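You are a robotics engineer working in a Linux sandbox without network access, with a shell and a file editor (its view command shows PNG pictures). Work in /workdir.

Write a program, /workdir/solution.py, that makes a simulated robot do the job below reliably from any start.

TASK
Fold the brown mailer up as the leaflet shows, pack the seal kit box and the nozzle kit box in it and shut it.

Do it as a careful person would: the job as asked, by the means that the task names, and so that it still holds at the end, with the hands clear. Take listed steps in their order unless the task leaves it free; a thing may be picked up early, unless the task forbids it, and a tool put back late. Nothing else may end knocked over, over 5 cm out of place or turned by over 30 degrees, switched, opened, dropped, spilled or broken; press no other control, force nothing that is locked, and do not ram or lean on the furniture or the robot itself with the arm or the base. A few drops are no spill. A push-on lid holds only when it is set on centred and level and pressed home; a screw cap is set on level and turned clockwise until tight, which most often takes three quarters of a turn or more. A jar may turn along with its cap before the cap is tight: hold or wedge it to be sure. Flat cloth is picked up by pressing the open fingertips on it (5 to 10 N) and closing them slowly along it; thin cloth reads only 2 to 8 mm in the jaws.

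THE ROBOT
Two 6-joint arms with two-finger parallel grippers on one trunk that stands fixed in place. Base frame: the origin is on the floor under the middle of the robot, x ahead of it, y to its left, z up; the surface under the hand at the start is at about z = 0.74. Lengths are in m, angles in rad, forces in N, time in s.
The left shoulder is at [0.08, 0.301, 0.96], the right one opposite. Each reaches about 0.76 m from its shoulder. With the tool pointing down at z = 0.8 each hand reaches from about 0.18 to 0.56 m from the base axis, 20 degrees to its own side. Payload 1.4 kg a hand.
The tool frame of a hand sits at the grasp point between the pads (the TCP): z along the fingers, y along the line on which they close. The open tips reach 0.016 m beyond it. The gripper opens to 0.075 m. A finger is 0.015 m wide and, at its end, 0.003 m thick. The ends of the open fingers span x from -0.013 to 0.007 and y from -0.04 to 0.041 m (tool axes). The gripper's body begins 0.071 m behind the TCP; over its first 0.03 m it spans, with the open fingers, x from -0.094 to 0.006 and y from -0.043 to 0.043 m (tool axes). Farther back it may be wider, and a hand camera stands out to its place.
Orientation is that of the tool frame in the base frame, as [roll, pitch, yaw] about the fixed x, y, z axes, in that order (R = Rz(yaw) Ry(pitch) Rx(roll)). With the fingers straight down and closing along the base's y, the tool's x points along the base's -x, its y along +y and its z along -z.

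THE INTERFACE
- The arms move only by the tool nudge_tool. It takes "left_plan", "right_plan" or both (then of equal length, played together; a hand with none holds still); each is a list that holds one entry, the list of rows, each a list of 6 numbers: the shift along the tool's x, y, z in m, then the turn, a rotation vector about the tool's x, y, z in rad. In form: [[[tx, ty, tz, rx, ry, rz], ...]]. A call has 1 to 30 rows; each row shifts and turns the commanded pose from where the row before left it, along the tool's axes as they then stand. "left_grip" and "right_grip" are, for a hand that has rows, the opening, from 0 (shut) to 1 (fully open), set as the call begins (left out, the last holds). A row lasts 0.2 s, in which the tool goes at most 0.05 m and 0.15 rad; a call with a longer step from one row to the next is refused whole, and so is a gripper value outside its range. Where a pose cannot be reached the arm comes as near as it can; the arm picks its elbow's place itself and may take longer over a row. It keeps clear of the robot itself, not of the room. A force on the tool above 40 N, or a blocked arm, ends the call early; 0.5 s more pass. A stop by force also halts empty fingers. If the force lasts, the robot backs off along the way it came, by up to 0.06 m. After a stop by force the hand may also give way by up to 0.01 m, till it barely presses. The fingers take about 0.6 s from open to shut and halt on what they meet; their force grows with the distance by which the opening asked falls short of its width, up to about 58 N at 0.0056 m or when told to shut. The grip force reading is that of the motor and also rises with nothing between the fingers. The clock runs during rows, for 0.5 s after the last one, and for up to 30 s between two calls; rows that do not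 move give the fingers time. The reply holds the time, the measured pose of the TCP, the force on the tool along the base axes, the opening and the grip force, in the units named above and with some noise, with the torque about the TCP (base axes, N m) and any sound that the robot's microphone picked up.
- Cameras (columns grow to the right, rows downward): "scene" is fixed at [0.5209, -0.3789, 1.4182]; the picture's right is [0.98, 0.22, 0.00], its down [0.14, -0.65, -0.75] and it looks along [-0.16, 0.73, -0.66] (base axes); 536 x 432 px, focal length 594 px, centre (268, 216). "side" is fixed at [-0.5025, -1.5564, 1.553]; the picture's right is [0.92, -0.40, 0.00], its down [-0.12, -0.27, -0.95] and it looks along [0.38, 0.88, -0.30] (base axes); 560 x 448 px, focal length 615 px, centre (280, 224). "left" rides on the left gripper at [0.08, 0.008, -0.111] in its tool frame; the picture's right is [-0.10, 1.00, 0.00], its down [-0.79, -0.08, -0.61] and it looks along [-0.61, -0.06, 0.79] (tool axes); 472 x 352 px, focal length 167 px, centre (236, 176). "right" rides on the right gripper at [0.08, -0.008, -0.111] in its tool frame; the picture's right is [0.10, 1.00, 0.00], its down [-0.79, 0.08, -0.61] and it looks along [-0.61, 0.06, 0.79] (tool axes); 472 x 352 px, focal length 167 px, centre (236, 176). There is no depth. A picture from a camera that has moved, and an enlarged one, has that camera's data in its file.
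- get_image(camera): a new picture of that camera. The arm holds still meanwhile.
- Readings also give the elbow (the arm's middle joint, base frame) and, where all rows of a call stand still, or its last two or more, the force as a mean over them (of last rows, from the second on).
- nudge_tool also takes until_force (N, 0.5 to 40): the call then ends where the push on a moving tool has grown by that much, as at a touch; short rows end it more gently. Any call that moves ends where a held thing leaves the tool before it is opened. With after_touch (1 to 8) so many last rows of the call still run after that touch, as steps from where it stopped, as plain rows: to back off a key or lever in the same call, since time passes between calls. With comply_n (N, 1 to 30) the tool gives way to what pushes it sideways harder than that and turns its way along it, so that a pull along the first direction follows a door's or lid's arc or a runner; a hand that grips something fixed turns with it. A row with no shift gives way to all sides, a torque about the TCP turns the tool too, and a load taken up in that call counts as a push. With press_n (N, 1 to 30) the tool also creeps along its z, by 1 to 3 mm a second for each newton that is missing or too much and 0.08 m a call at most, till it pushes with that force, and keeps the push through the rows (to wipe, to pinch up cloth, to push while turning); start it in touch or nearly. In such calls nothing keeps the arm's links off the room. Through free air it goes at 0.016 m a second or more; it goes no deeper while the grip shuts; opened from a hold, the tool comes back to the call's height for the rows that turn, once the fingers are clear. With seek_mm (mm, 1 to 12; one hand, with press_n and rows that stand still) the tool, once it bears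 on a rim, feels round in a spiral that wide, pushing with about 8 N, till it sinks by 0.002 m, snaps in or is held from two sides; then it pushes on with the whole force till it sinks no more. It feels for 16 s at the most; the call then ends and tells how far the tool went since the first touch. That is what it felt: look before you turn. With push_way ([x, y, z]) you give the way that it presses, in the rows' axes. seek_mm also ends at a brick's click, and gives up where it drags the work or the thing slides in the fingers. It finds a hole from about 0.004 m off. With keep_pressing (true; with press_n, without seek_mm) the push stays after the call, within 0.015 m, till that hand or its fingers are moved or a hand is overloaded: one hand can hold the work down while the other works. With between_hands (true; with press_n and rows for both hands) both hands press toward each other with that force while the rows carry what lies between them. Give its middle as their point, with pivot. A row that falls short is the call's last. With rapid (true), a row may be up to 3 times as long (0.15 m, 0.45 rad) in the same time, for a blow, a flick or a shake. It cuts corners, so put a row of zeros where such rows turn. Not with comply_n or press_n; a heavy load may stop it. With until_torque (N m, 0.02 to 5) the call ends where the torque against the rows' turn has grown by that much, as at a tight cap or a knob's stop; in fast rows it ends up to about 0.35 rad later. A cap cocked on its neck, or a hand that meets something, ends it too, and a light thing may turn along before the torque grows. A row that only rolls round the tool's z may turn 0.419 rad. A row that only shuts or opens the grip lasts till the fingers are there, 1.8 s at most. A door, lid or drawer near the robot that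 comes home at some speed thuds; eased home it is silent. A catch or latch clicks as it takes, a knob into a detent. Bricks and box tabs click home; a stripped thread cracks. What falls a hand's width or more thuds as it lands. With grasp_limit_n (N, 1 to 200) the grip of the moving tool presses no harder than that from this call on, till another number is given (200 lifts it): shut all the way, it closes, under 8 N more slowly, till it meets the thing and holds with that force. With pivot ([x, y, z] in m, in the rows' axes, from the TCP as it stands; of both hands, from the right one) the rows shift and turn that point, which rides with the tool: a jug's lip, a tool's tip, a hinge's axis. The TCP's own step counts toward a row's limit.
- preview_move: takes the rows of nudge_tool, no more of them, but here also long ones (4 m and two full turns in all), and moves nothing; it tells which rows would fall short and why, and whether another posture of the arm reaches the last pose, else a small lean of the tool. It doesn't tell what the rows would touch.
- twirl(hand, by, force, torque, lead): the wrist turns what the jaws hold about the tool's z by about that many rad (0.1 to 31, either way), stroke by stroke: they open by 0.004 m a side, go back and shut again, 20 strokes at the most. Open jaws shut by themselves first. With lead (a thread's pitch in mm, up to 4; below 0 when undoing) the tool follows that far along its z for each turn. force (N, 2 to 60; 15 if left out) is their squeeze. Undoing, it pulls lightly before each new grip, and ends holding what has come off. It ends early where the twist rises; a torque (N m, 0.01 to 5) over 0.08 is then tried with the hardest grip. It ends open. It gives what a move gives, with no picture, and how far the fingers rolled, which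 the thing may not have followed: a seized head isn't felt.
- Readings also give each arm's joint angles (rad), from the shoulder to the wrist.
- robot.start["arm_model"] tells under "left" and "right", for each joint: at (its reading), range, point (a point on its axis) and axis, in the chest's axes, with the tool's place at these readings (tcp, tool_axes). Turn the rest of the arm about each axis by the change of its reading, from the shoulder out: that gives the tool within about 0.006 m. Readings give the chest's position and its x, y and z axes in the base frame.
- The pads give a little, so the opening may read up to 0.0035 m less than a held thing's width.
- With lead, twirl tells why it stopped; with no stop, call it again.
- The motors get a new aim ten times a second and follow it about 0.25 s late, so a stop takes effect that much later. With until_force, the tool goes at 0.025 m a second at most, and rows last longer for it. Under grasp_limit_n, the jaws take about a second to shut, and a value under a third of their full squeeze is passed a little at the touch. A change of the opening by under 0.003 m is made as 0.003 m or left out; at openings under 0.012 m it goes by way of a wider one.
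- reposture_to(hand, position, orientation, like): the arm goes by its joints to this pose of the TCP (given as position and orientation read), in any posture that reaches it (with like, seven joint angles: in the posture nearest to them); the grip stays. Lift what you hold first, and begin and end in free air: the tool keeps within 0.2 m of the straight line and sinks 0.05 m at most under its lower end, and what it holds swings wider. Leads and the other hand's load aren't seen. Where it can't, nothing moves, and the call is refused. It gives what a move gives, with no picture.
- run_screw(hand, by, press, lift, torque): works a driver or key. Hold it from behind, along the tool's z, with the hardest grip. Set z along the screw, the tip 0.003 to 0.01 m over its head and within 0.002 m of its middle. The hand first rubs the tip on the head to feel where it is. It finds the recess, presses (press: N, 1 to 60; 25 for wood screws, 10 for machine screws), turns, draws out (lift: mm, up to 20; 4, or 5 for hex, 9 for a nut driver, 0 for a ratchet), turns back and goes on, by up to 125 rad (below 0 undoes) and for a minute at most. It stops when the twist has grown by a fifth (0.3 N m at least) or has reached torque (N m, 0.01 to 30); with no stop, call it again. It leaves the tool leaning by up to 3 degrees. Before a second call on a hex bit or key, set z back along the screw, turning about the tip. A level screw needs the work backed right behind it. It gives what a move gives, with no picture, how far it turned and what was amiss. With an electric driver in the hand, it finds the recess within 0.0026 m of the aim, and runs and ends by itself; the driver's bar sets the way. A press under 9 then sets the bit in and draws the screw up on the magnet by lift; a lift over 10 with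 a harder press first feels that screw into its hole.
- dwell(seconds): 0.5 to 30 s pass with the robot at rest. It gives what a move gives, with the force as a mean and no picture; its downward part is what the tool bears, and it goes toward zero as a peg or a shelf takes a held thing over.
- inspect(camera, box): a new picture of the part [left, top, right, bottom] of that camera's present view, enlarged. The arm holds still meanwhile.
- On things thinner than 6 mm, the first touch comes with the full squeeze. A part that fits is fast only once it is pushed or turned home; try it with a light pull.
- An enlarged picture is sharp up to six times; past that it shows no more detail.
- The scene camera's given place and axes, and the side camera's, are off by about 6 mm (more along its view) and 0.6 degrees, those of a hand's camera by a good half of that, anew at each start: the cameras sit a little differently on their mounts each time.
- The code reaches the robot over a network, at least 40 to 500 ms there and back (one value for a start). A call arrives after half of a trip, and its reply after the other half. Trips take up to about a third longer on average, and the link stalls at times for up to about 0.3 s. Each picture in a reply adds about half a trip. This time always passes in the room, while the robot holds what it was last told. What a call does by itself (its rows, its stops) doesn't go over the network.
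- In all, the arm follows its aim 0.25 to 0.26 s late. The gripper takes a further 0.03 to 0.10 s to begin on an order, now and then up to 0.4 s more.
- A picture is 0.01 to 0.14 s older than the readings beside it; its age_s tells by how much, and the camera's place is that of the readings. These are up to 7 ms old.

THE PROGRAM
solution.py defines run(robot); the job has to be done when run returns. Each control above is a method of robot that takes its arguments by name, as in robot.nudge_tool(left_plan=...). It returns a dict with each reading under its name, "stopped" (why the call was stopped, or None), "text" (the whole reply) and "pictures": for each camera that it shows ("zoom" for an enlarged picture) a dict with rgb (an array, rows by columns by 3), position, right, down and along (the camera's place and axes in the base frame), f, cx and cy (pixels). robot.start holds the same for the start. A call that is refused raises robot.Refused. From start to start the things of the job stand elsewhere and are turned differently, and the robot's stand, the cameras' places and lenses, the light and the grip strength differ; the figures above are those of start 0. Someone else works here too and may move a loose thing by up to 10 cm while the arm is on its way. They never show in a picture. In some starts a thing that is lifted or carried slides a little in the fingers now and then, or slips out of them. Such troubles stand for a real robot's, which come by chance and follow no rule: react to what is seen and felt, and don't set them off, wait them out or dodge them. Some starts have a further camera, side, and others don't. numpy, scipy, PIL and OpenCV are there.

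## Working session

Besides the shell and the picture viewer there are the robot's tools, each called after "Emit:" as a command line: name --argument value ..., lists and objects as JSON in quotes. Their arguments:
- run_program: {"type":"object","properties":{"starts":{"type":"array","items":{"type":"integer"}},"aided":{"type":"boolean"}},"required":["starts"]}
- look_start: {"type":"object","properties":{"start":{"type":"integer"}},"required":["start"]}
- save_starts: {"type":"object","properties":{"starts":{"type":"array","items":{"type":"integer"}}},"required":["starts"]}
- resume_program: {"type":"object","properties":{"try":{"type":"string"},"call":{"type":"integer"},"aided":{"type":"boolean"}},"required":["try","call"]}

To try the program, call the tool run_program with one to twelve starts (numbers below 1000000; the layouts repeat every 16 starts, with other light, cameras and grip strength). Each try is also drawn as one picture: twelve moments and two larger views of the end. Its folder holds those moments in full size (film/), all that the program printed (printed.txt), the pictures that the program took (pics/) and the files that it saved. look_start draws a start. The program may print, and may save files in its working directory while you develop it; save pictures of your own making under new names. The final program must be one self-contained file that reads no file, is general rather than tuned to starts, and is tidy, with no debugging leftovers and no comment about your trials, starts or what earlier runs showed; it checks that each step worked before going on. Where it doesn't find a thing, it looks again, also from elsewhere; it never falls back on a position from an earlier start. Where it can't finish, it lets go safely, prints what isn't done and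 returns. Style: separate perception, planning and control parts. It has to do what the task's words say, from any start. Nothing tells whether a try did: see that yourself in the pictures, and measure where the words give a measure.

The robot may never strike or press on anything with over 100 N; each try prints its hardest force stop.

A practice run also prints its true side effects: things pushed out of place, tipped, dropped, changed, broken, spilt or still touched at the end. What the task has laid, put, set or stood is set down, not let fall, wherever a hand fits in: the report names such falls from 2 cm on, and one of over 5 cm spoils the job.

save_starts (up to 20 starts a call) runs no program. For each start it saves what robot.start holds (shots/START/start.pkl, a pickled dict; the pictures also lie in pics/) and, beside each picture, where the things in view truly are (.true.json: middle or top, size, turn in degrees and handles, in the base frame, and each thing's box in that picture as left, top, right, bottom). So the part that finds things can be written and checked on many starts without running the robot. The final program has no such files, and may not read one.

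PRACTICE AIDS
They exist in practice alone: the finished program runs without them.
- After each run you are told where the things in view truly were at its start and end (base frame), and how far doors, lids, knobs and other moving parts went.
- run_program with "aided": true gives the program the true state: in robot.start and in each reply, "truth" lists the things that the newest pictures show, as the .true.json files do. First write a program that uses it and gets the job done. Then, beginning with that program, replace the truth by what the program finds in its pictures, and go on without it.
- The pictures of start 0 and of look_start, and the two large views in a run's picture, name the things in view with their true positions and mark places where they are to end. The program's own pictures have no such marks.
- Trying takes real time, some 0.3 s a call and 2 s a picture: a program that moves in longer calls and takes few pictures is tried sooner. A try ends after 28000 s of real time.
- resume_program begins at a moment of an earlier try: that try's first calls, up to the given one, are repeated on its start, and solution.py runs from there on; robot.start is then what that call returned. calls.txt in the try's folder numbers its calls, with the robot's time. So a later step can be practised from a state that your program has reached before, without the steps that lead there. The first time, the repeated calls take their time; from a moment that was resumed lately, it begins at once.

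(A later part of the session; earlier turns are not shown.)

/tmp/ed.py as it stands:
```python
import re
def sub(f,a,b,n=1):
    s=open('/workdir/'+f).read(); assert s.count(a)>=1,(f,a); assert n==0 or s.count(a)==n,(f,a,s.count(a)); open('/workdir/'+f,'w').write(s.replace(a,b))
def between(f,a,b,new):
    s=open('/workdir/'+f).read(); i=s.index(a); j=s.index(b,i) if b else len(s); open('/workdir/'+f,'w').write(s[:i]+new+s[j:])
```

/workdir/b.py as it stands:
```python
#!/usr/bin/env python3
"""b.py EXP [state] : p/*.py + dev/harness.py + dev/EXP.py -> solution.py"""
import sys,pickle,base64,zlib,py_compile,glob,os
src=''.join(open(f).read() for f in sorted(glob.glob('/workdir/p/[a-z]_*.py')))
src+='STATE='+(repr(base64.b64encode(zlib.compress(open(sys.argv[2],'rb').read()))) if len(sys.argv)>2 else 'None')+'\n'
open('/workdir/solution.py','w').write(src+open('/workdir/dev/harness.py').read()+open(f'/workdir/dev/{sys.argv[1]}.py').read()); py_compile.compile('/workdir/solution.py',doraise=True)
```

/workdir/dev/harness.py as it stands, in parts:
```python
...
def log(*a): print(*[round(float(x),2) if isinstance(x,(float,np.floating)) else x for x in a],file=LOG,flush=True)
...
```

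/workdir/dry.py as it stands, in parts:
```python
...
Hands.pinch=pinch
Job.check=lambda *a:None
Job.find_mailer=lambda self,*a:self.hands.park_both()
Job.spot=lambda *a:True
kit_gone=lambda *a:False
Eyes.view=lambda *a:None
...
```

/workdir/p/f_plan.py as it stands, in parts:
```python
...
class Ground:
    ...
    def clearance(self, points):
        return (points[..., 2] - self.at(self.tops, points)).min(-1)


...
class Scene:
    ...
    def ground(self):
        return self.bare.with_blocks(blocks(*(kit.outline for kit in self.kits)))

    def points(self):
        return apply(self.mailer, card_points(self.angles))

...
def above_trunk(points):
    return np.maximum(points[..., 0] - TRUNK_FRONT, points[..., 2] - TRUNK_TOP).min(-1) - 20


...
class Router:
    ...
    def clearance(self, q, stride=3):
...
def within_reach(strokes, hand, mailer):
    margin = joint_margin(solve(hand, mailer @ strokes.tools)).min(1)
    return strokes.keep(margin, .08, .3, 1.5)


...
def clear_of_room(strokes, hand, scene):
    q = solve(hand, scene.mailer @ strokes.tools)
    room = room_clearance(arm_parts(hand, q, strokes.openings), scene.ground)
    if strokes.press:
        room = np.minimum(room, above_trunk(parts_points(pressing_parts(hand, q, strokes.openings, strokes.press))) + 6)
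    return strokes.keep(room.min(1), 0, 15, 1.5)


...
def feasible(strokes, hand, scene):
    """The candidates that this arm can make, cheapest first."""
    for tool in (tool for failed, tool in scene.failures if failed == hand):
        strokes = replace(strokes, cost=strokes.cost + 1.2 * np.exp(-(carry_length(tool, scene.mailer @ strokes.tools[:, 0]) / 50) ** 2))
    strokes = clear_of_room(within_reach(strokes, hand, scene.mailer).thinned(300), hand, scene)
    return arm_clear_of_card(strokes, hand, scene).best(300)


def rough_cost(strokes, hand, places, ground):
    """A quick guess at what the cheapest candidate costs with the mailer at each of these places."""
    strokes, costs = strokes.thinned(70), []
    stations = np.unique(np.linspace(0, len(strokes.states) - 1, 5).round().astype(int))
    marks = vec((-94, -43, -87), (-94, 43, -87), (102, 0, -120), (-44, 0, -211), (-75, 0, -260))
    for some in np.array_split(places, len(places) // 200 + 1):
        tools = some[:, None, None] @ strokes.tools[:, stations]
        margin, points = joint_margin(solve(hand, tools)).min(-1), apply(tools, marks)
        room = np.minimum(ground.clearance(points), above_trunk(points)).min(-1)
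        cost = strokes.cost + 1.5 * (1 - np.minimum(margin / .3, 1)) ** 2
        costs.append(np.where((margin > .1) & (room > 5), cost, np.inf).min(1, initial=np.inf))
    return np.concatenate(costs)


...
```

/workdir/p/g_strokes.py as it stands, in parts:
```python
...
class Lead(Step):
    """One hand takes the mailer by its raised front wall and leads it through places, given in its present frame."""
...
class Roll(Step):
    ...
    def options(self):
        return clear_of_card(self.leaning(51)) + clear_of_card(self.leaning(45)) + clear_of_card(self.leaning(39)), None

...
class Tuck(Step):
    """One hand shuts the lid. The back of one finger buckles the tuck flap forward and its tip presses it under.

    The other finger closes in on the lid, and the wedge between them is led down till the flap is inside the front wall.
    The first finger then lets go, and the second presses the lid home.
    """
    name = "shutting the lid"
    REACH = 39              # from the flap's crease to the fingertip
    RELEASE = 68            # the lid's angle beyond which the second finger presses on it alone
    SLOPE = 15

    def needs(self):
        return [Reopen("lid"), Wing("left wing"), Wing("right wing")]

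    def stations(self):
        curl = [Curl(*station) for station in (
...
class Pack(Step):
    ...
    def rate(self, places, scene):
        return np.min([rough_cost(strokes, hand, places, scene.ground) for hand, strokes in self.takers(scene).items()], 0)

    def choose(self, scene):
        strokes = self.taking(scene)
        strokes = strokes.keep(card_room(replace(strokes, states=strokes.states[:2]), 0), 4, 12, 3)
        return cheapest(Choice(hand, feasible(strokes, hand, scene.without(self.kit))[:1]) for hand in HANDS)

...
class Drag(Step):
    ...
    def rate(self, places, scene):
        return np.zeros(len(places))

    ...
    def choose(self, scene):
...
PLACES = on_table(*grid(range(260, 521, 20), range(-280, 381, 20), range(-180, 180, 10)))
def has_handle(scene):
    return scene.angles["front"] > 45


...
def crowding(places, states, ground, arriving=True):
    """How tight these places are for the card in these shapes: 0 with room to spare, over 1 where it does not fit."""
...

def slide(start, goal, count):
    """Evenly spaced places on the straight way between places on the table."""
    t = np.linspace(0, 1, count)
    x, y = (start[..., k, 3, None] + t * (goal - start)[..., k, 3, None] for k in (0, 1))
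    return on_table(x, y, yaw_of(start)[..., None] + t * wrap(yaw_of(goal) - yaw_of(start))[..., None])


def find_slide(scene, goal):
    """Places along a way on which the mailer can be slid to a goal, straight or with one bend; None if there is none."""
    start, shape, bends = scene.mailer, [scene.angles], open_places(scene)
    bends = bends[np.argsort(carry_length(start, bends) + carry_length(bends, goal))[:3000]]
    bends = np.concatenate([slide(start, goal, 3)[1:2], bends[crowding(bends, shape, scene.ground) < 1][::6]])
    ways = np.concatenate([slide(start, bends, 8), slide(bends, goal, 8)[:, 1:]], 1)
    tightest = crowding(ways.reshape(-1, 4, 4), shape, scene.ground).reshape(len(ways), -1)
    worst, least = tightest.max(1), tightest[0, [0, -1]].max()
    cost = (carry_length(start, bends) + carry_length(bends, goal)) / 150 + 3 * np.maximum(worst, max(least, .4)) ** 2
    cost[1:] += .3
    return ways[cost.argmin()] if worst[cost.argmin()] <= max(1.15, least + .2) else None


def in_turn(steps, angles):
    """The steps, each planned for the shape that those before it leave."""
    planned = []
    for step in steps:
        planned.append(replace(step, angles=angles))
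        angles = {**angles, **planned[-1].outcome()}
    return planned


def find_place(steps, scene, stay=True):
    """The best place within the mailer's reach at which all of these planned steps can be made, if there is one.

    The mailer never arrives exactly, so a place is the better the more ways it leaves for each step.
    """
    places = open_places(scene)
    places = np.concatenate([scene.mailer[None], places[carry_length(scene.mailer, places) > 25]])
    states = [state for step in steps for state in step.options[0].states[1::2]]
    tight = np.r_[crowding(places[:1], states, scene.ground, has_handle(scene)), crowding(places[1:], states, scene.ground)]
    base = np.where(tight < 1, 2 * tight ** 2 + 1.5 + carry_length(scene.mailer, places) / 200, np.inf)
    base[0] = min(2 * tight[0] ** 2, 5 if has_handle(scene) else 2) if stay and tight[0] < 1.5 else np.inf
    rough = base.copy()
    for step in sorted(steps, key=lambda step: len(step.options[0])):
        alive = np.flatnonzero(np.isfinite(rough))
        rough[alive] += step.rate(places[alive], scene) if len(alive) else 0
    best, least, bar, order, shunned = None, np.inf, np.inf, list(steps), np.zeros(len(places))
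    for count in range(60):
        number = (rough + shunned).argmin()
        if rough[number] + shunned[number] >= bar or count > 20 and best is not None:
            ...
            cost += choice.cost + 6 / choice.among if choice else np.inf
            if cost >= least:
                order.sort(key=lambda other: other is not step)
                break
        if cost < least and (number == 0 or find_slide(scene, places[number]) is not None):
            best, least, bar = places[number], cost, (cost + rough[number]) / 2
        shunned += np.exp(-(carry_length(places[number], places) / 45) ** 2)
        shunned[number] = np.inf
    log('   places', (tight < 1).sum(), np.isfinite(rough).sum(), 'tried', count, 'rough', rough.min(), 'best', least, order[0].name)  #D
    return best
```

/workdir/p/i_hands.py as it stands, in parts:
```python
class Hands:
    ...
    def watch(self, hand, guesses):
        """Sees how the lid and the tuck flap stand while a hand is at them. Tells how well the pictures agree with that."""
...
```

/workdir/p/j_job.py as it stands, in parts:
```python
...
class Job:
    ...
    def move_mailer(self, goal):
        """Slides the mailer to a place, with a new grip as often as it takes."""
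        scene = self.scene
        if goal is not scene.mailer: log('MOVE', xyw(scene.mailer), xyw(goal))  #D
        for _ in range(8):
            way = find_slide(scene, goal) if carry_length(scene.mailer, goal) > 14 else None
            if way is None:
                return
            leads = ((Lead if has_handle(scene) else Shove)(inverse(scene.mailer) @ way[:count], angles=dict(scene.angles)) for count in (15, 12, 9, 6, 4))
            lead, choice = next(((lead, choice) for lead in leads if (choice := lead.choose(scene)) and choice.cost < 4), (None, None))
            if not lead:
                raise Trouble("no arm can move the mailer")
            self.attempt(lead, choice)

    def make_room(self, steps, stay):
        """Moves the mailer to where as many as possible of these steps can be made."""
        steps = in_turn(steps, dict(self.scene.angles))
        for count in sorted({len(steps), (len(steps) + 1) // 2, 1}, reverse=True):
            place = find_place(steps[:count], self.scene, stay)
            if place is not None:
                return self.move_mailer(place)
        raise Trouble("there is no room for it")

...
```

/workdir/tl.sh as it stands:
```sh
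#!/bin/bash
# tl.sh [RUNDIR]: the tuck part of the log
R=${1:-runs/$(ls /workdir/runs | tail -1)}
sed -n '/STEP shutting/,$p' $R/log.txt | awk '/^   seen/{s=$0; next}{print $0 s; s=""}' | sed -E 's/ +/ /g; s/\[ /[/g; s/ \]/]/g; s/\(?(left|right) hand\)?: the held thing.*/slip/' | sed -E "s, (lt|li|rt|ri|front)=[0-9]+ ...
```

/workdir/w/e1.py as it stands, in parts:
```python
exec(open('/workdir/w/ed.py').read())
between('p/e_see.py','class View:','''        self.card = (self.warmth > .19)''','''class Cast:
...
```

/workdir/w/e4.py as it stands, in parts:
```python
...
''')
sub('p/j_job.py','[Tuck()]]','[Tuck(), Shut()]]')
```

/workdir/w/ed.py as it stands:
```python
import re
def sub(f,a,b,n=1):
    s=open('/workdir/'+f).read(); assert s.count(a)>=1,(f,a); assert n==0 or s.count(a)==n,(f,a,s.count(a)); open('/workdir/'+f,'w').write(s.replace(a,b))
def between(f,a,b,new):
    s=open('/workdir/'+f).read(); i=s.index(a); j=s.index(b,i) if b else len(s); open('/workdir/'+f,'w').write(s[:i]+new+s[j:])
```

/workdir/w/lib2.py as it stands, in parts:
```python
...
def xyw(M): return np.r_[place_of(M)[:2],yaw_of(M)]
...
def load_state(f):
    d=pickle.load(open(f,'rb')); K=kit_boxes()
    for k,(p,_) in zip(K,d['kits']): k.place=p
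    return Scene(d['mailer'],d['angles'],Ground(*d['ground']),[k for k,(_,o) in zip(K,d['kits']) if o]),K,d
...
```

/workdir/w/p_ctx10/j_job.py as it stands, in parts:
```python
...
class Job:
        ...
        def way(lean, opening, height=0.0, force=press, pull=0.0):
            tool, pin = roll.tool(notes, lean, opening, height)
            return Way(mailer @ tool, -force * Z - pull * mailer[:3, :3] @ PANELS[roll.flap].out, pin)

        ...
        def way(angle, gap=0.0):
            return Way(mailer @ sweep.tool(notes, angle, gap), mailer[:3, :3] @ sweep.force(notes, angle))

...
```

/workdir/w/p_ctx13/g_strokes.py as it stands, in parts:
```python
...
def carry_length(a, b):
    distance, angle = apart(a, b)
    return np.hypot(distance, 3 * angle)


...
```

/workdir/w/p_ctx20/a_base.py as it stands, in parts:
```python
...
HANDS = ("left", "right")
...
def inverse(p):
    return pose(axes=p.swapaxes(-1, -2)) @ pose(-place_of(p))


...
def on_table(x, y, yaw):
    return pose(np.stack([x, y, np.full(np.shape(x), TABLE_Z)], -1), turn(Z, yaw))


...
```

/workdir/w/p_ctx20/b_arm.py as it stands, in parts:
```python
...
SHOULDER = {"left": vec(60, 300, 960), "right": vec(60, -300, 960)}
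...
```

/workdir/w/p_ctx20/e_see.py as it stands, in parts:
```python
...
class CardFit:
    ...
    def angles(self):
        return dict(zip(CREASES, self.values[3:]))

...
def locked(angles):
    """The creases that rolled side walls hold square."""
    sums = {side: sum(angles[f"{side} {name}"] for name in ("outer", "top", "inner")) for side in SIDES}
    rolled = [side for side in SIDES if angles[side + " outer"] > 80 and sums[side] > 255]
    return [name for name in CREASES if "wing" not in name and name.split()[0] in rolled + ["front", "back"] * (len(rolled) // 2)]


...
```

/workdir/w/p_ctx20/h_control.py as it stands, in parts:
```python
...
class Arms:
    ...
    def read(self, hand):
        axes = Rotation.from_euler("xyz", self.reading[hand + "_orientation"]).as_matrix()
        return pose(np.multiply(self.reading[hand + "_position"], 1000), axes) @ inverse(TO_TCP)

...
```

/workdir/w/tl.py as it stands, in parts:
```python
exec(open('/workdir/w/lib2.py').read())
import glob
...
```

```bash
cd /workdir && ./tl.sh | tail -n +17
```

```text
 places 3300 2129 tried 21 rough 0.02 best 3.07 shutting the lid
MOVE [443.1 -134. -88.8] [400. -140. -120.]
STEP moving the mailer right 0.2 x=50.0 flip=1.0 pitch=0.0
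 [1029] part R err[1.3 3.9 2.6] w2.5 
 [1030] part R err[2.1 2.9 2.3] w2.5 
 [1031] eased R err[2. 2.9 2.1] w2.9 
 look74 [1040] t=197 ag=0.85/680 dM=[1.4 3.5 0.2] ERR [0.4 0.6 -0.2] ri+4
 look75 [1043] t=199 ag=0.85/674 dM=[0. -0. -0.] ERR [0.4 0.6 -0.2] ri+4
STEP shutting the lid right 0.4 x=0.0 flip=-1.0 pitch=10.0
 [1051] -6,0 lag [0.1 -4.7] lead [0. 0. 0.] R err[0.1 -0.2 4.8] w40.9 dM=[-0.6 -0.6 0.2]
 [1053] 20,6 lag [-2.1 -1.3] lead [0. -1.9 0.] R err[-1.1 1.8 3.4] w55.9 dM=[-0.7 -0.9 0.] lid=12 tuck=24
 [1055] 16,25 lag [-0.4 0.4] lead [-0.8 -2.4 0.] R err[-0.5 1.4 2.] w55.9 dM=[-0.6 -0.7 0.2] lid=12 tuck=30
 [1057] 8,45 lag [0.8 -2.6] lead [-1. -2.3 0.] R err[0.1 -0.1 5.] w55.6 dM=[-0.8 -0.8 0.1] lid=8 tuck=39
 [1059] 2,62 lag [0.3 -2.7] lead [-0.6 -3.3 0.] R err[0. 0. 6.1] w55.6 dM=[-0.9 -0.4 0.1] lid=2 tuck=58
 [1061] -2,80 lag [0.3 -0.6] lead [-0.5 -4.4 0.] R err[0.3 0. 5.1] w55.6 dM=[-0.8 2. -0.1] tilt=3 lid=2 tuck=78
 [1063] 0,94 lag [-0.3 5.1] lead [-0.4 -4.6 0.] R err[-0.1 0.5 -0.4] w55.9 dM=[-1. 0.8 -0.3] tilt=2 lid=2 tuck=97
 [1067] 2,106 lag [0.1 1.8] lead [-0.5 -2.6 0.] R err[0.3 0.4 0.9] w56.1 dM=[-0.8 0.6 0.] lid=2 tuck=103 seen 2,101 ag=0.87/306/0.8 dy=4 true 2,103 r42 r2[8.5 -10.7]
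 [1071] 4,116 lag [-2.8 3.2] lead [-0.5 -1.8 0.] R err[-0.6 3.4 -0.9] w50.2 dM=[-0.8 -0.1 0.1] lid=1 tuck=115 seen 0,113 ag=0.82/361/0.8 dy=1 true 1,115 r43 r2[-33.6 -8.5]
 [1075] 8,118 lag [-4.4 -0.5] lead [-1.6 -0.5 0.] R err[-0.5 6.1 1.7] w40.3 dM=[-0.8 7.3 0.2] lid=12 tuck=110 seen 11,138 ag=0.82/351/2.6 dy=5 true 12,110 r36 r2[-32.2 -0.6]
 [1079] 20,120 lag [1.4 2.] lead [-3.4 -0.7 0.] R err[-0.7 2. -1.2] w38.9 dM=[-0.7 7.2 0.3] lid=27 tuck=111 seen 28,135 ag=0.88/307/8.0 dy=6 true 27,111 r34 r2[-33.6 1.]
 [1083] 35,120 lag [2.5 4.] lead [-2.8 0.1 0.] R err[-0.5 0.4 -4.2] w39.1 dM=[-1. 1.4 -0.1] lid=41 tuck=110 seen 43,108 ag=0.93/337/1.2 dy=6 true 41,110 r34 r2[-33.1 1.6]
 ! 1084 stopped in row 2 slip
 [1088] 35,120 lag [7.5 3.2] lead [-7.6 1.7 3.9] R err[-0.5 0.1 -4.9] w33.6 dM=[-1. 1.2 -0.3] lid=41 tuck=116 seen 43,112 ag=0.93/342/1.4 dy=-1 true 41,116 r31 r2[-31.8 1.6]
 ! 1089 stopped in row 2 slip
 [1091] 47,120 lag [8.3 2.1] lead [-3.9 2.9 6.] R err[-0.1 -4.3 -5.5] w32.8 dM=[-1. 1.5 -0.3] lid=54 tuck=109
 [1093] 55,120 lag [7.1 2.4] lead [-0.5 3.8 6.] R err[0.5 -6.2 -6.8] w33.0 dM=[-1. 1.7 -0.4] lid=61 tuck=108
 [1095] 63,120 lag [7.3 1.] lead [2.3 4.7 6.] R err[0.9 -9.1 -6.4] w32.1 dM=[-0.6 2.6 -0.1] lid=68 tuck=105
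 [1097] 68,118 lag [5.3 0.2] lead [5.2 5.2 6.] R err[1.8 -10.1 -6.] w35.5 dM=[-0.9 4.4 -0.2] lid=71 tuck=104
 [1099] 70,101 lag [2. 3.5] lead [7.3 5.2 6.] R err[5.1 -9.6 -8.1] w46.4 dM=[-0.8 4.5 -0.2] lid=71 tuck=103
 [1101] 72,100 lag [1.4 1.8] lead [8.1 6.7 6.] R err[5.3 -9.6 -7.7] w50.4 dM=[-0.8 4.5 -0.2] lid=72 tuck=103
 [1103] 75,98 lag [0.6 -0.4] lead [8.7 7.4 6.] R err[5.1 -9.3 -6.3] w54.4 dM=[-0.8 4.5 -0.2] lid=72 tuck=103
 [1105] 79,96 lag [-2.4 0.9] lead [8.9 7.2 6.] R err[5.2 -6.5 -7.7] w62.6 dM=[-0.8 4.5 -0.2] lid=76 tuck=101
 [1107] 85,92 lag [-4.8 0.8] lead [8. 7.5 6.] R err[4.7 -3.2 -7.8] w69.5 dM=[-0.8 4.6 -0.2] lid=82 tuck=97
 [1109] 92,88 lag [-3.9 -1.8] lead [6.1 7.9 6.] R err[4.4 -2.1 -5.6] w69.5 dM=[-0.8 4.5 -0.2] lid=86 tuck=93
 [1114] risen (4.50210394992493, 0.785837576436553) R err[2.4 1.8 -3.3] w69.5 dM=[-0.8 4.4 -0.2] lid=91 tuck=88
 look83 [1121] t=329 ag=0.85/620 dM=[-0.4 0.6 -0.4] lid=92 tuck=88 lw=91 ERR [0.8 0.2 -0.1] lw-6 lt+6 li-5 seen 118,88 ag=0.94/362/15.0 dy=4 true 91,88 r-72 r2[-40.6 -68.5]
 look84 [1124] t=333 ag=0.87/628 dM=[-0. 0. 0.1] ERR [0.8 0.2 0.] lw-6 lt+6 li-5
took 334.6
```

```bash
cd /workdir && sed -i 's/    REACH = 39              # from/    REACH = 42              # from/' p/g_strokes.py && sed -n '1,/^class Router/p' p/f_plan.py && grep -v saved runs/093_start84/log.txt | cut -c1-150 | sed -n '1,60p' | tail -42; sed -n '/^def draw_scene/,/^def /p' w/lib2.py
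```

```text
# ======================================================================================
# Planning: what is where, and clear ways for the arms
# ======================================================================================

class Ground:
    """A map of the table's plane: where the table is, and how high whatever stands round the work place may be."""
    CELL = 10
    CELLS = map_cells(CELL)

    def __init__(self, heights, table):
        self.heights, self.table = heights, table
        self.tops = np.full(heights.shape, -1000.0)
        for cells, drop in ((1, 0), (2, 15), (3, 40)):
            spread = cv2.dilate(heights, cv2.getStructuringElement(cv2.MORPH_ELLIPSE, (2 * cells + 1,) * 2))
            self.tops = np.maximum(self.tops, np.where(spread > 0, TABLE_Z + spread - drop, -1000))

    @classmethod
    def within(cls, points, margin=0.0):
        """The cells within the hull of these points."""
        sides = ConvexHull(points[:, :2]).equations
        return (cls.CELLS @ sides[:, :2].T + sides[:, 2] <= margin).all(-1)

    @classmethod
    def around(cls, seen, bare, ceilings):
        """Only the bare table and the gap between it and the robot are free. The broader a thing, the higher it may be."""
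        regions, _ = ndimage.label(bare)
        bare = regions == np.bincount(regions[bare]).argmax()
        table = cls.within(cls.CELLS[bare & seen], -cls.CELL)
        gap = cls.within(np.vstack([cls.CELLS[bare], block((-200, -560), (TRUNK_FRONT + 60, 560))])) & ~table
        gap &= ndimage.binary_propagation(cls.CELLS[..., 0] < TRUNK_FRONT, mask=gap & ~bare) | bare
        depth = ndimage.distance_transform_edt(~(bare | gap)) * cls.CELL
        return cls(np.where(depth > 0, np.clip(3.5 * (depth - cls.CELL), 30, ceilings), 0), table | bare & seen)

    @lru_cache(8)
    def with_blocks(self, blocks):
        """The map with these things on it, each given by its corners."""
        heights = self.heights
        for corners in map(np.array, blocks):
            heights = np.maximum(heights, self.within(corners) * (corners[:, 2].max() - TABLE_Z))
        return Ground(heights, self.table)

    @cached_property
    def room(self):
        """How far each cell is from the nearest thing."""
        return (ndimage.distance_transform_edt(self.heights == 0) - ndimage.distance_transform_edt(self.heights > 0) - .5) * self.CELL

    @cached_property
    def support(self):
        """How far each cell is within the table's edge."""
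        return (ndimage.distance_transform_edt(self.table) - ndimage.distance_transform_edt(~self.table)) * self.CELL

    def at(self, values, points):
        cells = np.rint((points[..., :2] - self.CELLS[0, 0]) / self.CELL).astype(int)
        return values.ravel()[np.ravel_multi_index((cells[..., 0], cells[..., 1]), values.shape, "clip")]

    def clearance(self, points):
        return (points[..., 2] - self.at(self.tops, points)).min(-1)


def blocks(*things):
    """Things, each given by points on it, as a key for the map that has them on it."""
    return tuple(tuple(map(tuple, points[ConvexHull(points).vertices].round())) for points in things)


@dataclass
class Scene:
    """The mailer's pose and crease angles, the kit boxes that are not yet in it, and the bare surroundings."""
    mailer: np.ndarray
    angles: dict
    bare: Ground
    kits: list = field(default_factory=list)
    failures: list = field(default_factory=list)        # hands, each with a pose from which the present step has failed

    @property
    def ground(self):
        return self.bare.with_blocks(blocks(*(kit.outline for kit in self.kits)))

    def points(self):
        return apply(self.mailer, card_points(self.angles))

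    def without(self, kit):
        return replace(self, kits=[other for other in self.kits if other is not kit])


def carry_length(a, b):
    """One measure for how far apart two poses are."""
    distance, angle = apart(a, b)
    return np.hypot(distance, 3 * angle)


def above_trunk(points):
    return np.maximum(points[..., 0] - TRUNK_FRONT, points[..., 2] - TRUNK_TOP).min(-1) - 20


def room_clearance(parts, ground, wary=0):
    """Room left between an arm and the table, the things on it and the robot's own trunk, columns and mast."""
    fingers, palm, wrist, forearm = parts_points(parts[:2]), *(parts_points([part]) for part in parts[2:])
    every, hand = np.concatenate([fingers, palm, wrist, forearm], -2), np.concatenate([fingers, palm], -2)
    return np.min([above_trunk(every) - wary,
                   np.hypot(hand[..., 0] - SHOULDER["left"][0], np.abs(hand[..., 1]) - SHOULDER["left"][1]).min(-1) - 95,
                   np.hypot(every[..., 0], every[..., 1]).min(-1) - 70,
                   every[..., fingers.shape[-2]:, 2].min(-1) - TABLE_Z - 4, ground.clearance(every)], 0)


def arm_gap(parts, other, touching=True):
    """Room left between an arm and the points of the other one, beyond what the robot insists on and, if asked, between the hands."""
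    hand, told_hand, arm = other
    gaps = [parts_distance(parts[3:], told_hand) - 32, parts_distance(parts[:3], arm) - 32, parts_distance(parts[3:], arm) - 50]
    return np.min(gaps + ([parts_distance(parts[:2], hand) - 12, parts_distance(parts[2:3], hand) - 22] if touching else []), 0)


class Router:
    fit_kit seal kit box [573.8 568.2  -1.5] [97.]
    fit_kit seal kit box [573.8 567.7  -1.5] [97.]
STEP raising the front flap left 1.0 spot=40.0 flip=-1.0 pitch=-5.0 lean=51.0
   [97] rest 10 w0 64.9 w 57.8 L err[-0.2 -3.  -3.3] w57.8 
   [102] rest 30 w0 59.8 w 46.8 L err[ 0.7 -1.4 -1.9] w46.8 
   [107] rest 43 w0 48.7 w 2.7 L err[  0.4   5.8 -13.8] w2.7 
   look5 [116] t=212 ag=0.99/798 dM=[-2.   4.1 -0. ] front=85 ERR [-0.5  0.   0. ] 
    fit_kit seal kit box [573.8 567.7  -1.5] [97.]
    fit_kit seal kit box [573.8 567.7  -1.5] [97.]
   places 551 260 tried 10 rough 8.28 best 12.15 creasing the front wall
MOVE [ 351.4  317.6 -123.9] [400. 360.  30.]
STEP moving the mailer left 1.5 x=-50.0 flip=1.0 pitch=30.0
   [126] part L err[-0.2  4.2  3.6] w2.5 
   [127] part L err[-1.7  4.3  3.6] w2.5 
   [128] eased L err[-1.   3.2  2.4] w2.9 
   look7 [137] t=355 ag=0.95/825 dM=[1.6 5.8 0.1] front=71 back=3 lid=-3 lo=4 li=-2 ro=5 rt=-4 ri=-4 ERR [-0.7 -0.2 -0.3] ro+5 rt-4 ri-4
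    fit_kit seal kit box [573.8 567.7  -1.5] [97.1 78.6]
    fit_kit seal kit box [573.8 567.7  -0.5] [96.9 79.3]
TROUBLE no arm can move the mailer
   look9 [143] t=368 ag=0.95/822 dM=[0.1 0.1 0. ] ri=-6 ERR [-0.5 -0.1 -0.3] li-4 ro+6 rt-4 ri-6
STEP raising the tuck flap left 0.1 spot=35.0 flip=-1.0 pitch=0.0 lean=51.0
   [153] rest 0 w0 63.2 w 42.0 L err[ 2.1 -5.2 -8.4] w42.0 
TROUBLE the tuck flap did not come up
   [156] trouble L err[-0.7 -0.   3. ] w75.0 dM=[-1.  -8.7 -0.3] back=-0 lid=0
   look10 [164] t=406 ag=0.93/778 dM=[-1.3 -8.3 -0.4] lo=3 ro=4 ERR [-0.5  0.8 -0.1] ri-5
    fit_kit seal kit box [573.8 567.7  -0.5] [96.9]
    fit_kit seal kit box [573.8 567.7  -1.5] [97.]
STEP raising the tuck flap left 0.1 spot=35.0 flip=1.0 pitch=0.0 lean=51.0
   [173] rest 1 w0 60.7 w 52.9 L err[-3.6 -2.7 -5.7] w52.9 
   [178] rest 17 w0 54.4 w 52.3 L err[-2.8 -3.7 -3.9] w52.3 
   [183] rest 37 w0 54.0 w 43.5 L err[-2.6 -1.4  1. ] w43.5 
   [189] rest 54 w0 43.9 w 15.5 L err[-2.9 -5.  -1.6] w15.5 
   look12 [198] t=481 ag=0.96/744 dM=[  0.  -20.4  -0.2] tuck=75 ERR [-0.5  0.7 -0.1] ri-4
    fit_kit seal kit box [573.8 567.7  -1.5] [97.1]
    fit_kit seal kit box [573.8 567.7  -1.5] [97.1]
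   places 715 377 tried 12 rough 6.57 best 9.6 raising the back wall
MOVE [ 277.9  322.7 -100.1] [ 360.  320. -110.]
TROUBLE no arm can move the mailer
   look14 [203] t=530 ag=0.97/747 dM=[-0.1  0.  -0. ]  ERR [-0.7  0.7 -0.1] ri-4
   places 727 355 tried 7 rough 7.49 best 9.53 raising the back wall
MOVE [ 278.   322.8 -100.2] [ 360.  320. -110.]
TROUBLE no arm can move the mailer
def draw_scene(sc,extra=(),z=4):
    g=sc.ground; im=np.stack([np.clip(g.heights*1.5+60*(g.heights>0),0,255),g.table*90,g.table*120],-1).astype('u1'); im=cv2.resize(im,None,fx=z,fy=z,interpolation=0)
    for P,c in [(sc.points(),(255,200,100))]+list(extra):
        u=((P[:,:2]-(-200,-900))*z/10).astype(int); u=u[(u>=0).all(1)&(u<im.shape[:2]).all(1)]; im[u[:,0],u[:,1]]=c
    return im[::-1,::-1]
def load_pic(f):
```

```bash
cd /workdir && cat > w/s84.py <<'E'
exec(open('/workdir/w/lib2.py').read())
import time
scene,kits,d=load_state('/workdir/runs/093_start84/01.st')
print(xyw(scene.mailer),{k:round(v) for k,v in scene.angles.items() if abs(v)>3})
goal=on_table(400,360,30)
t=time.time(); way=find_slide(scene,goal); print('t',time.time()-t)
null=Lead(np.eye(4)[None],angles=dict(scene.angles))
t=time.time(); r=null.rate(way,scene); print('rate',time.time()-t)
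for p,c in zip(way,r):
    s=replace(scene,mailer=p); o=null.options[0]
    print(xyw(p),round(c,1),[(len(within_reach(o,h,p)),len(clear_of_room(within_reach(o,h,p),h,s)),len(feasible(o,h,s))) for h in HANDS],(lambda c:c and round(c.cost,1))(null.choose(s)))
scene,kits,d=load_state('/workdir/runs/093_start84/02.st')
null=Lead(np.eye(4)[None],angles=dict(scene.angles)); o=null.options[0]; p=scene.mailer; s=scene
print(xyw(p),null.rate(p[None],scene),[(len(within_reach(o,h,p)),len(clear_of_room(within_reach(o,h,p),h,s)),len(feasible(o,h,s))) for h in HANDS])
E
python3 w/s84.py
```

```text
[ 351.4   317.56 -123.86] {'front': 85}
t 0.10683274269104004
rate 0.18089079856872559
[ 351.4   317.56 -123.86] 0.1 [(18, 15, 15), (0, 0, 0)] 0.1
[ 341.2   317.91 -119.02] 0.1 [(18, 13, 13), (0, 0, 0)] 0.1
[ 331.    318.26 -114.19] 0.1 [(19, 12, 12), (0, 0, 0)] 0.1
[ 320.8   318.61 -109.35] 0.1 [(18, 10, 10), (0, 0, 0)] 0.3
[ 310.6   318.96 -104.51] 0.1 [(17, 7, 7), (1, 0, 0)] 0.4
[300.4  319.3  -99.67] 0.1 [(17, 3, 3), (1, 0, 0)] 1.4
[290.2  319.65 -94.84] 0.8 [(15, 0, 0), (1, 0, 0)] None
[280. 320. -90.] 1.0 [(15, 0, 0), (2, 0, 0)] None
[297.14 325.71 -72.86] 0.2 [(16, 2, 2), (1, 0, 0)] 0.8
[314.29 331.43 -55.71] 0.1 [(16, 7, 7), (0, 0, 0)] 0.3
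[331.43 337.14 -38.57] 0.1 [(18, 11, 11), (0, 0, 0)] 0.1
[348.57 342.86 -21.43] 0.1 [(17, 13, 13), (0, 0, 0)] 0.1
[365.71 348.57  -4.29] 0.1 [(17, 15, 15), (0, 0, 0)] 0.1
[382.86 354.29  12.86] 0.1 [(14, 14, 14), (0, 0, 0)] 0.1
[400. 360.  30.] 0.1 [(13, 13, 13), (0, 0, 0)] 0.1
[ 277.92  322.71 -100.13] [0.81] [(14, 0, 0), (1, 0, 0)]
```

```bash
cd /workdir && python3 - <<'E'
exec(open('/workdir/w/ed.py').read())
f='p/f_plan.py'
sub(f,'''def room_clearance(parts, ground, wary=0):''','''def beside_columns(points):
    """The room between these points and the columns that carry the shoulders."""
    return np.hypot(points[..., 0] - SHOULDER["left"][0], np.abs(points[..., 1]) - SHOULDER["left"][1]).min(-1) - 95


def room_clearance(parts, ground, wary=0):''')
sub(f,'''    return np.min([above_trunk(every) - wary,
                   np.hypot(hand[..., 0] - SHOULDER["left"][0], np.abs(hand[..., 1]) - SHOULDER["left"][1]).min(-1) - 95,
                   np.hypot(every[..., 0], every[..., 1]).min(-1) - 70,
''','''    return np.min([above_trunk(every) - wary, beside_columns(hand), np.hypot(every[..., 0], every[..., 1]).min(-1) - 70,
''')
sub(f,"room = np.minimum(ground.clearance(points), above_trunk(points)).min(-1)","room = np.min([ground.clearance(points), above_trunk(points), beside_columns(points[..., :3, :])], (0, -1))")
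E
cat >> w/s84.py <<'E'
t=time.time(); r=null.rate(PLACES[::10],scene); print(len(r),time.time()-t,np.isfinite(r).mean())
bad=0
for p,c in list(zip(PLACES[::10],r))[::9]:
    if crowding(p[None],[scene.angles],scene.ground)[0]<1:
        ch=null.choose(replace(scene,mailer=p))
        if (ch is None)!=(c>1.2): print(xyw(p),c,ch and ch.cost)
E
python3 w/s84.py
```

```text
[ 351.4   317.56 -123.86] {'front': 85}
t 0.1213388442993164
rate 0.19442176818847656
[ 351.4   317.56 -123.86] 0.1 [(18, 15, 15), (0, 0, 0)] 0.1
[ 341.2   317.91 -119.02] 0.1 [(18, 13, 13), (0, 0, 0)] 0.1
[ 331.    318.26 -114.19] 0.1 [(19, 12, 12), (0, 0, 0)] 0.1
[ 320.8   318.61 -109.35] 0.1 [(18, 10, 10), (0, 0, 0)] 0.3
[ 310.6   318.96 -104.51] 0.1 [(17, 7, 7), (1, 0, 0)] 0.4
[300.4  319.3  -99.67] 0.1 [(17, 3, 3), (1, 0, 0)] 1.4
[290.2  319.65 -94.84] 0.8 [(15, 0, 0), (1, 0, 0)] None
[280. 320. -90.] inf [(15, 0, 0), (2, 0, 0)] None
[297.14 325.71 -72.86] 0.2 [(16, 2, 2), (1, 0, 0)] 0.8
[314.29 331.43 -55.71] 0.1 [(16, 7, 7), (0, 0, 0)] 0.3
[331.43 337.14 -38.57] 0.1 [(18, 11, 11), (0, 0, 0)] 0.1
[348.57 342.86 -21.43] 0.1 [(17, 13, 13), (0, 0, 0)] 0.1
[365.71 348.57  -4.29] 0.1 [(17, 15, 15), (0, 0, 0)] 0.1
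[382.86 354.29  12.86] 0.1 [(14, 14, 14), (0, 0, 0)] 0.1
[400. 360.  30.] 0.1 [(13, 13, 13), (0, 0, 0)] 0.1
[ 277.92  322.71 -100.13] [0.81] [(14, 0, 0), (1, 0, 0)]
1714 0.5677292346954346 0.9393232205367561
```

```bash
cd /workdir && python3 - <<'E'
exec(open('/workdir/w/ed.py').read())
g='p/g_strokes.py'
sub(g,'''def slide(start, goal, count):''','''def awkwardness(places, scene):
    """How hard it is to take the mailer by its front wall at each of these places, from 0 to 3."""
    if not has_handle(scene):
        return np.zeros(len(places))
    return np.clip(3 * Lead(np.eye(4)[None], angles=scene.angles).rate(places, scene) - .6, 0, 3)


def slide(start, goal, count):''')
between(g,'    worst, least = tightest.max(1)','\n\ndef in_turn','''    worst, least = tightest.max(1), tightest[0, [0, -1]].max()
    cost = (carry_length(start, bends) + carry_length(bends, goal)) / 150 + 3 * np.maximum(worst, max(least, .4)) ** 2
    cost[1:] += .3
    best = [number for number in np.argsort(cost) if worst[number] <= max(1.15, least + .2)][:120]
    if not best:
        return None
    awkward = awkwardness(ways[best, 2:-1].reshape(-1, 4, 4), scene).reshape(len(best), -1)
    number = (cost[best] + awkward.sum(1)).argmin()
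    return ways[best[number]] if awkward[number, 2:].max() < 1.5 else None
''')
sub(g,'def find_place(steps, scene, stay=True):','def find_place(steps, scene, stay=True, tightest=1.0):')
sub(g,'''    base = np.where(tight < 1, 2 * tight ** 2 + 1.5 + carry_length(scene.mailer, places) / 200, np.inf)
''','''    places, tight = (values[np.r_[True, tight[1:] < tightest]] for values in (places, tight))
    base = 2 * tight ** 2 + 1.5 + carry_length(scene.mailer, places) / 200 + awkwardness(places, scene)
''')
sub(g,"log('   places', (tight < 1).sum(),","log('   places', len(tight),")
j='p/j_job.py'
sub(j,'''            leads = ((Lead if has_handle(scene) else Shove)(inverse(scene.mailer) @ way[:count], angles=dict(scene.angles)) for count in (15, 12, 9, 6, 4))
''','''            kinds = ([Lead] if has_handle(scene) else []) + ([] if locked(scene.angles) else [Shove])
            leads = (kind(inverse(scene.mailer) @ way[:count], angles=dict(scene.angles)) for kind in kinds for count in (15, 12, 9, 6, 4))
''')
sub(j,'''        for count in sorted({len(steps), (len(steps) + 1) // 2, 1}, reverse=True):
            place = find_place(steps[:count], self.scene, stay)
''','''        for count, tightest in sorted({(len(steps), 1), ((len(steps) + 1) // 2, 1), (1, 1)}, reverse=True) + [(1, 1.25), (1, 1.5)]:
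            place = find_place(steps[:count], self.scene, stay, tightest)
''')
E
(./dry.py runs/093_start84/01.st 8 > /tmp/a.txt &  ./dry.py runs/093_start78/00.st 8 > /tmp/b.txt; wait); cut -c1-150 /tmp/a.txt /tmp/b.txt | grep -v "^   \["; ./dry.py runs/093_start84/02.st 4 | cut -c1-150
```

```text
   places 551 254 tried 10 rough 8.28 best 12.15 raising the back wall
MOVE [ 351.4  317.6 -123.9] [400. 360.  30.]
STEP moving the mailer left 1.3 x=28.0 flip=-1.0 pitch=15.0
STEP moving the mailer left 0.1 x=-28.0 flip=-1.0 pitch=0.0
STEP raising the tuck flap left 0.1 spot=35.0 flip=-1.0 pitch=0.0 lean=51.0
STEP raising the back wall left 3.1 x=0.0 flip=-1.0 pitch=-15.0 lean=12.0
STEP creasing the front wall right 0.7 spot=[ -60. -104.] follow=0.0
STEP creasing the back wall left 1.8 spot=[ 60. 104.] follow=0.0
   places 1710 29 tried 11 rough 14.86 best 28.62 standing the back wall upright
MOVE [400. 360.  30.] [ 360.  200. -100.]
STEP moving the mailer left 0.1 x=-28.0 flip=-1.0 pitch=0.0
STEP folding the left back ear left 1.5 spot=[-122.   70.] follow=0.2
STEP folding the right back ear right 1.4 spot=[122.  70.] follow=0.0
STEP folding the right front ear right 1.1 spot=[122. -63.] follow=0.0
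calls 291 took 67.54

   places 4 3 tried 3 rough 3.1 best inf raising the front flap
   places 7 6 tried 5 rough 3.1 best 5.99 raising the front flap
MOVE [ 270.9 -121.1 -137.2] [ 330.9 -101.1 -137.2]
STEP moving the mailer right 0.0 at=[ 0. -0.  0.]
STEP raising the front flap right 0.9 spot=-40.0 flip=-1.0 pitch=10.0 lean=51.0
   places 35 10 tried 2 rough 5.49 best 6.77 raising the tuck flap
MOVE [ 330.9 -101.1 -137.2] [ 330.9 -101.1 -137.2]
STEP raising the tuck flap right 0.3 spot=35.0 flip=1.0 pitch=10.0 lean=51.0
STEP raising the back wall right 1.1 x=0.0 flip=1.0 pitch=-15.0 lean=0.0
STEP creasing the front wall right 0.6 spot=[  60. -104.] follow=0.0
STEP creasing the back wall right 1.3 spot=[ 60. 104.] follow=0.2
   places 1223 138 tried 21 rough 11.05 best 19.37 rolling in the right side wall
MOVE [ 330.9 -101.1 -137.2] [ 400.    0. -100.]
STEP moving the mailer left 0.1 x=-28.0 flip=-1.0 pitch=0.0
STEP folding the left back ear left 1.4 spot=[-122.   70.] follow=0.2
STEP folding the right back ear right 1.5 spot=[122.  63.] follow=0.2
STEP folding the right front ear right 0.8 spot=[122. -63.] follow=0.0
calls 246 took 77.8

   places 716 370 tried 11 rough 6.57 best 9.6 raising the back wall
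MOVE [ 277.9  322.7 -100.1] [ 360.  320. -110.]
STEP moving the mailer left 0.0 at=[ 0. -0.  0.]
STEP moving the mailer left 0.1 x=-28.0 flip=1.0 pitch=0.0
STEP raising the back wall left 3.1 x=0.0 flip=1.0 pitch=-15.0 lean=0.0
STEP creasing the front wall left 0.6 spot=[ -60. -104.] follow=0.0
calls 271 took 25.9
```

```bash
cd /workdir && python3 - <<'E'
exec(open('/workdir/w/ed.py').read())
sub('dry.py',"Job.check=lambda *a:None\n","Job.check=lambda *a:None\ndef watch(self,hand,g): self.scene.angles.update(g[0]); return .9\nHands.watch=watch\n")
E
(./dry.py runs/093_start85/16.st > /tmp/a.txt &  ./dry.py runs/093_start82/20.st > /tmp/b.txt; wait); cut -c1-150 /tmp/a.txt /tmp/b.txt | grep -v "^   \["; cat dev/all.py; cat lg.sh
```

```text
   places 3580 3580 tried 21 rough 0.0 best 7.17 drawing the seal kit box nearer
MOVE [ 424.2 -181.6 -101.4] [ 440. -280. -120.]
STEP moving the mailer right 0.1 x=-28.0 flip=1.0 pitch=0.0
STEP drawing the seal kit box nearer left 5.0 at=[6.  2.3 0. ] out=[0.9 0.5 0. ] kit=[698.1 -12.8 740. ]
STEP drawing the seal kit box nearer right 1.7 at=[ 6.  -2.3  0. ] out=[0. 0. 0.] kit=[624.8 -32.8 740. ]
   places 2746 2746 tried 1 rough 0.0 best 1.37 drawing the seal kit box nearer
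MOVE [ 440. -280. -120.] [ 440. -280. -120.]
STEP drawing the seal kit box nearer right 1.3 at=[-1.7 -2.3  0. ] out=[0. 0. 0.] kit=[578.1 -46.1 740. ]
   places 2531 2509 tried 18 rough 3.92 best 4.78 packing the seal kit box
MOVE [ 440. -280. -120.] [ 420. -240. -170.]
STEP moving the mailer right 0.1 x=-28.0 flip=1.0 pitch=0.0
STEP packing the seal kit box right 2.4
   places 3577 3563 tried 1 rough 1.37 best 1.45 packing the nozzle kit box
MOVE [ 420. -240. -170.] [ 420. -240. -170.]
STEP packing the nozzle kit box right 1.4
   places 3578 1367 tried 13 rough 3.33 best 4.47 folding the right wing
MOVE [ 420. -240. -170.] [ 380. -160. -130.]
STEP moving the mailer right 0.1 x=-28.0 flip=1.0 pitch=0.0
STEP folding the left wing left 1.2 spot=[-119.  156.] follow=0.0
STEP folding the right wing right 0.9 spot=[119. 156.] follow=0.0
   places 3628 2332 tried 1 rough 0.09 best 0.76 shutting the lid
MOVE [ 380. -160. -130.] [ 380. -160. -130.]
STEP shutting the lid right 0.2 x=0.0 flip=-1.0 pitch=0.0
FINISHED
calls 802 took 66.18

   places 9077 4514 tried 21 rough 0.81 best 3.88 folding the right wing
MOVE [328.3 127.2 -39.3] [340.   0. -80.]
STEP moving the mailer left 0.1 x=-28.0 flip=-1.0 pitch=0.0
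STEP folding the left wing left 0.5 spot=[-119.  156.] follow=0.0
STEP folding the right wing right 0.9 spot=[119. 156.] follow=0.0
   places 9717 6826 tried 1 rough 0.0 best 1.61 shutting the lid
MOVE [340.  -0. -80.] [340.  -0. -80.]
STEP shutting the lid left 0.8 x=0.0 flip=1.0 pitch=10.0
FINISHED
calls 786 took 46.12

def main(j):
    Dev.watch=("drawing",); whole(j)
#!/bin/bash
# lg.sh RUNDIR [width] [k]: the log, one line a step (k: with the kit fits)
F="saved\|residuals\|fit_kit"; [ -n "$3" ] && F="saved\|residuals"
grep -v "$F" $1/log.txt | awk '/^ /{printf " |%s",$0; next}{printf "\n%s",$0}' | sed -E "s/ +/ /g; s/array\(//g; s/['\{\}\)]//g; s/\[ /[/g; s/ \]/]/g; s/\.([] ,])/\1/g; s/\(the readings are from[^|]*//g; s/ look[0-9]+ \[([0-9]+)\] t=[0-9]+/ @\1/g; s/ ERR \[[^]]*\]//g" | cut -c1-${2:-420}; echo
```

```bash
cd /workdir && sed -i 's/Dev.watch=("drawing",); //' dev/all.py && ./b.py all && cp -r p w/p_ctx20b
```

```text
(no output)
```

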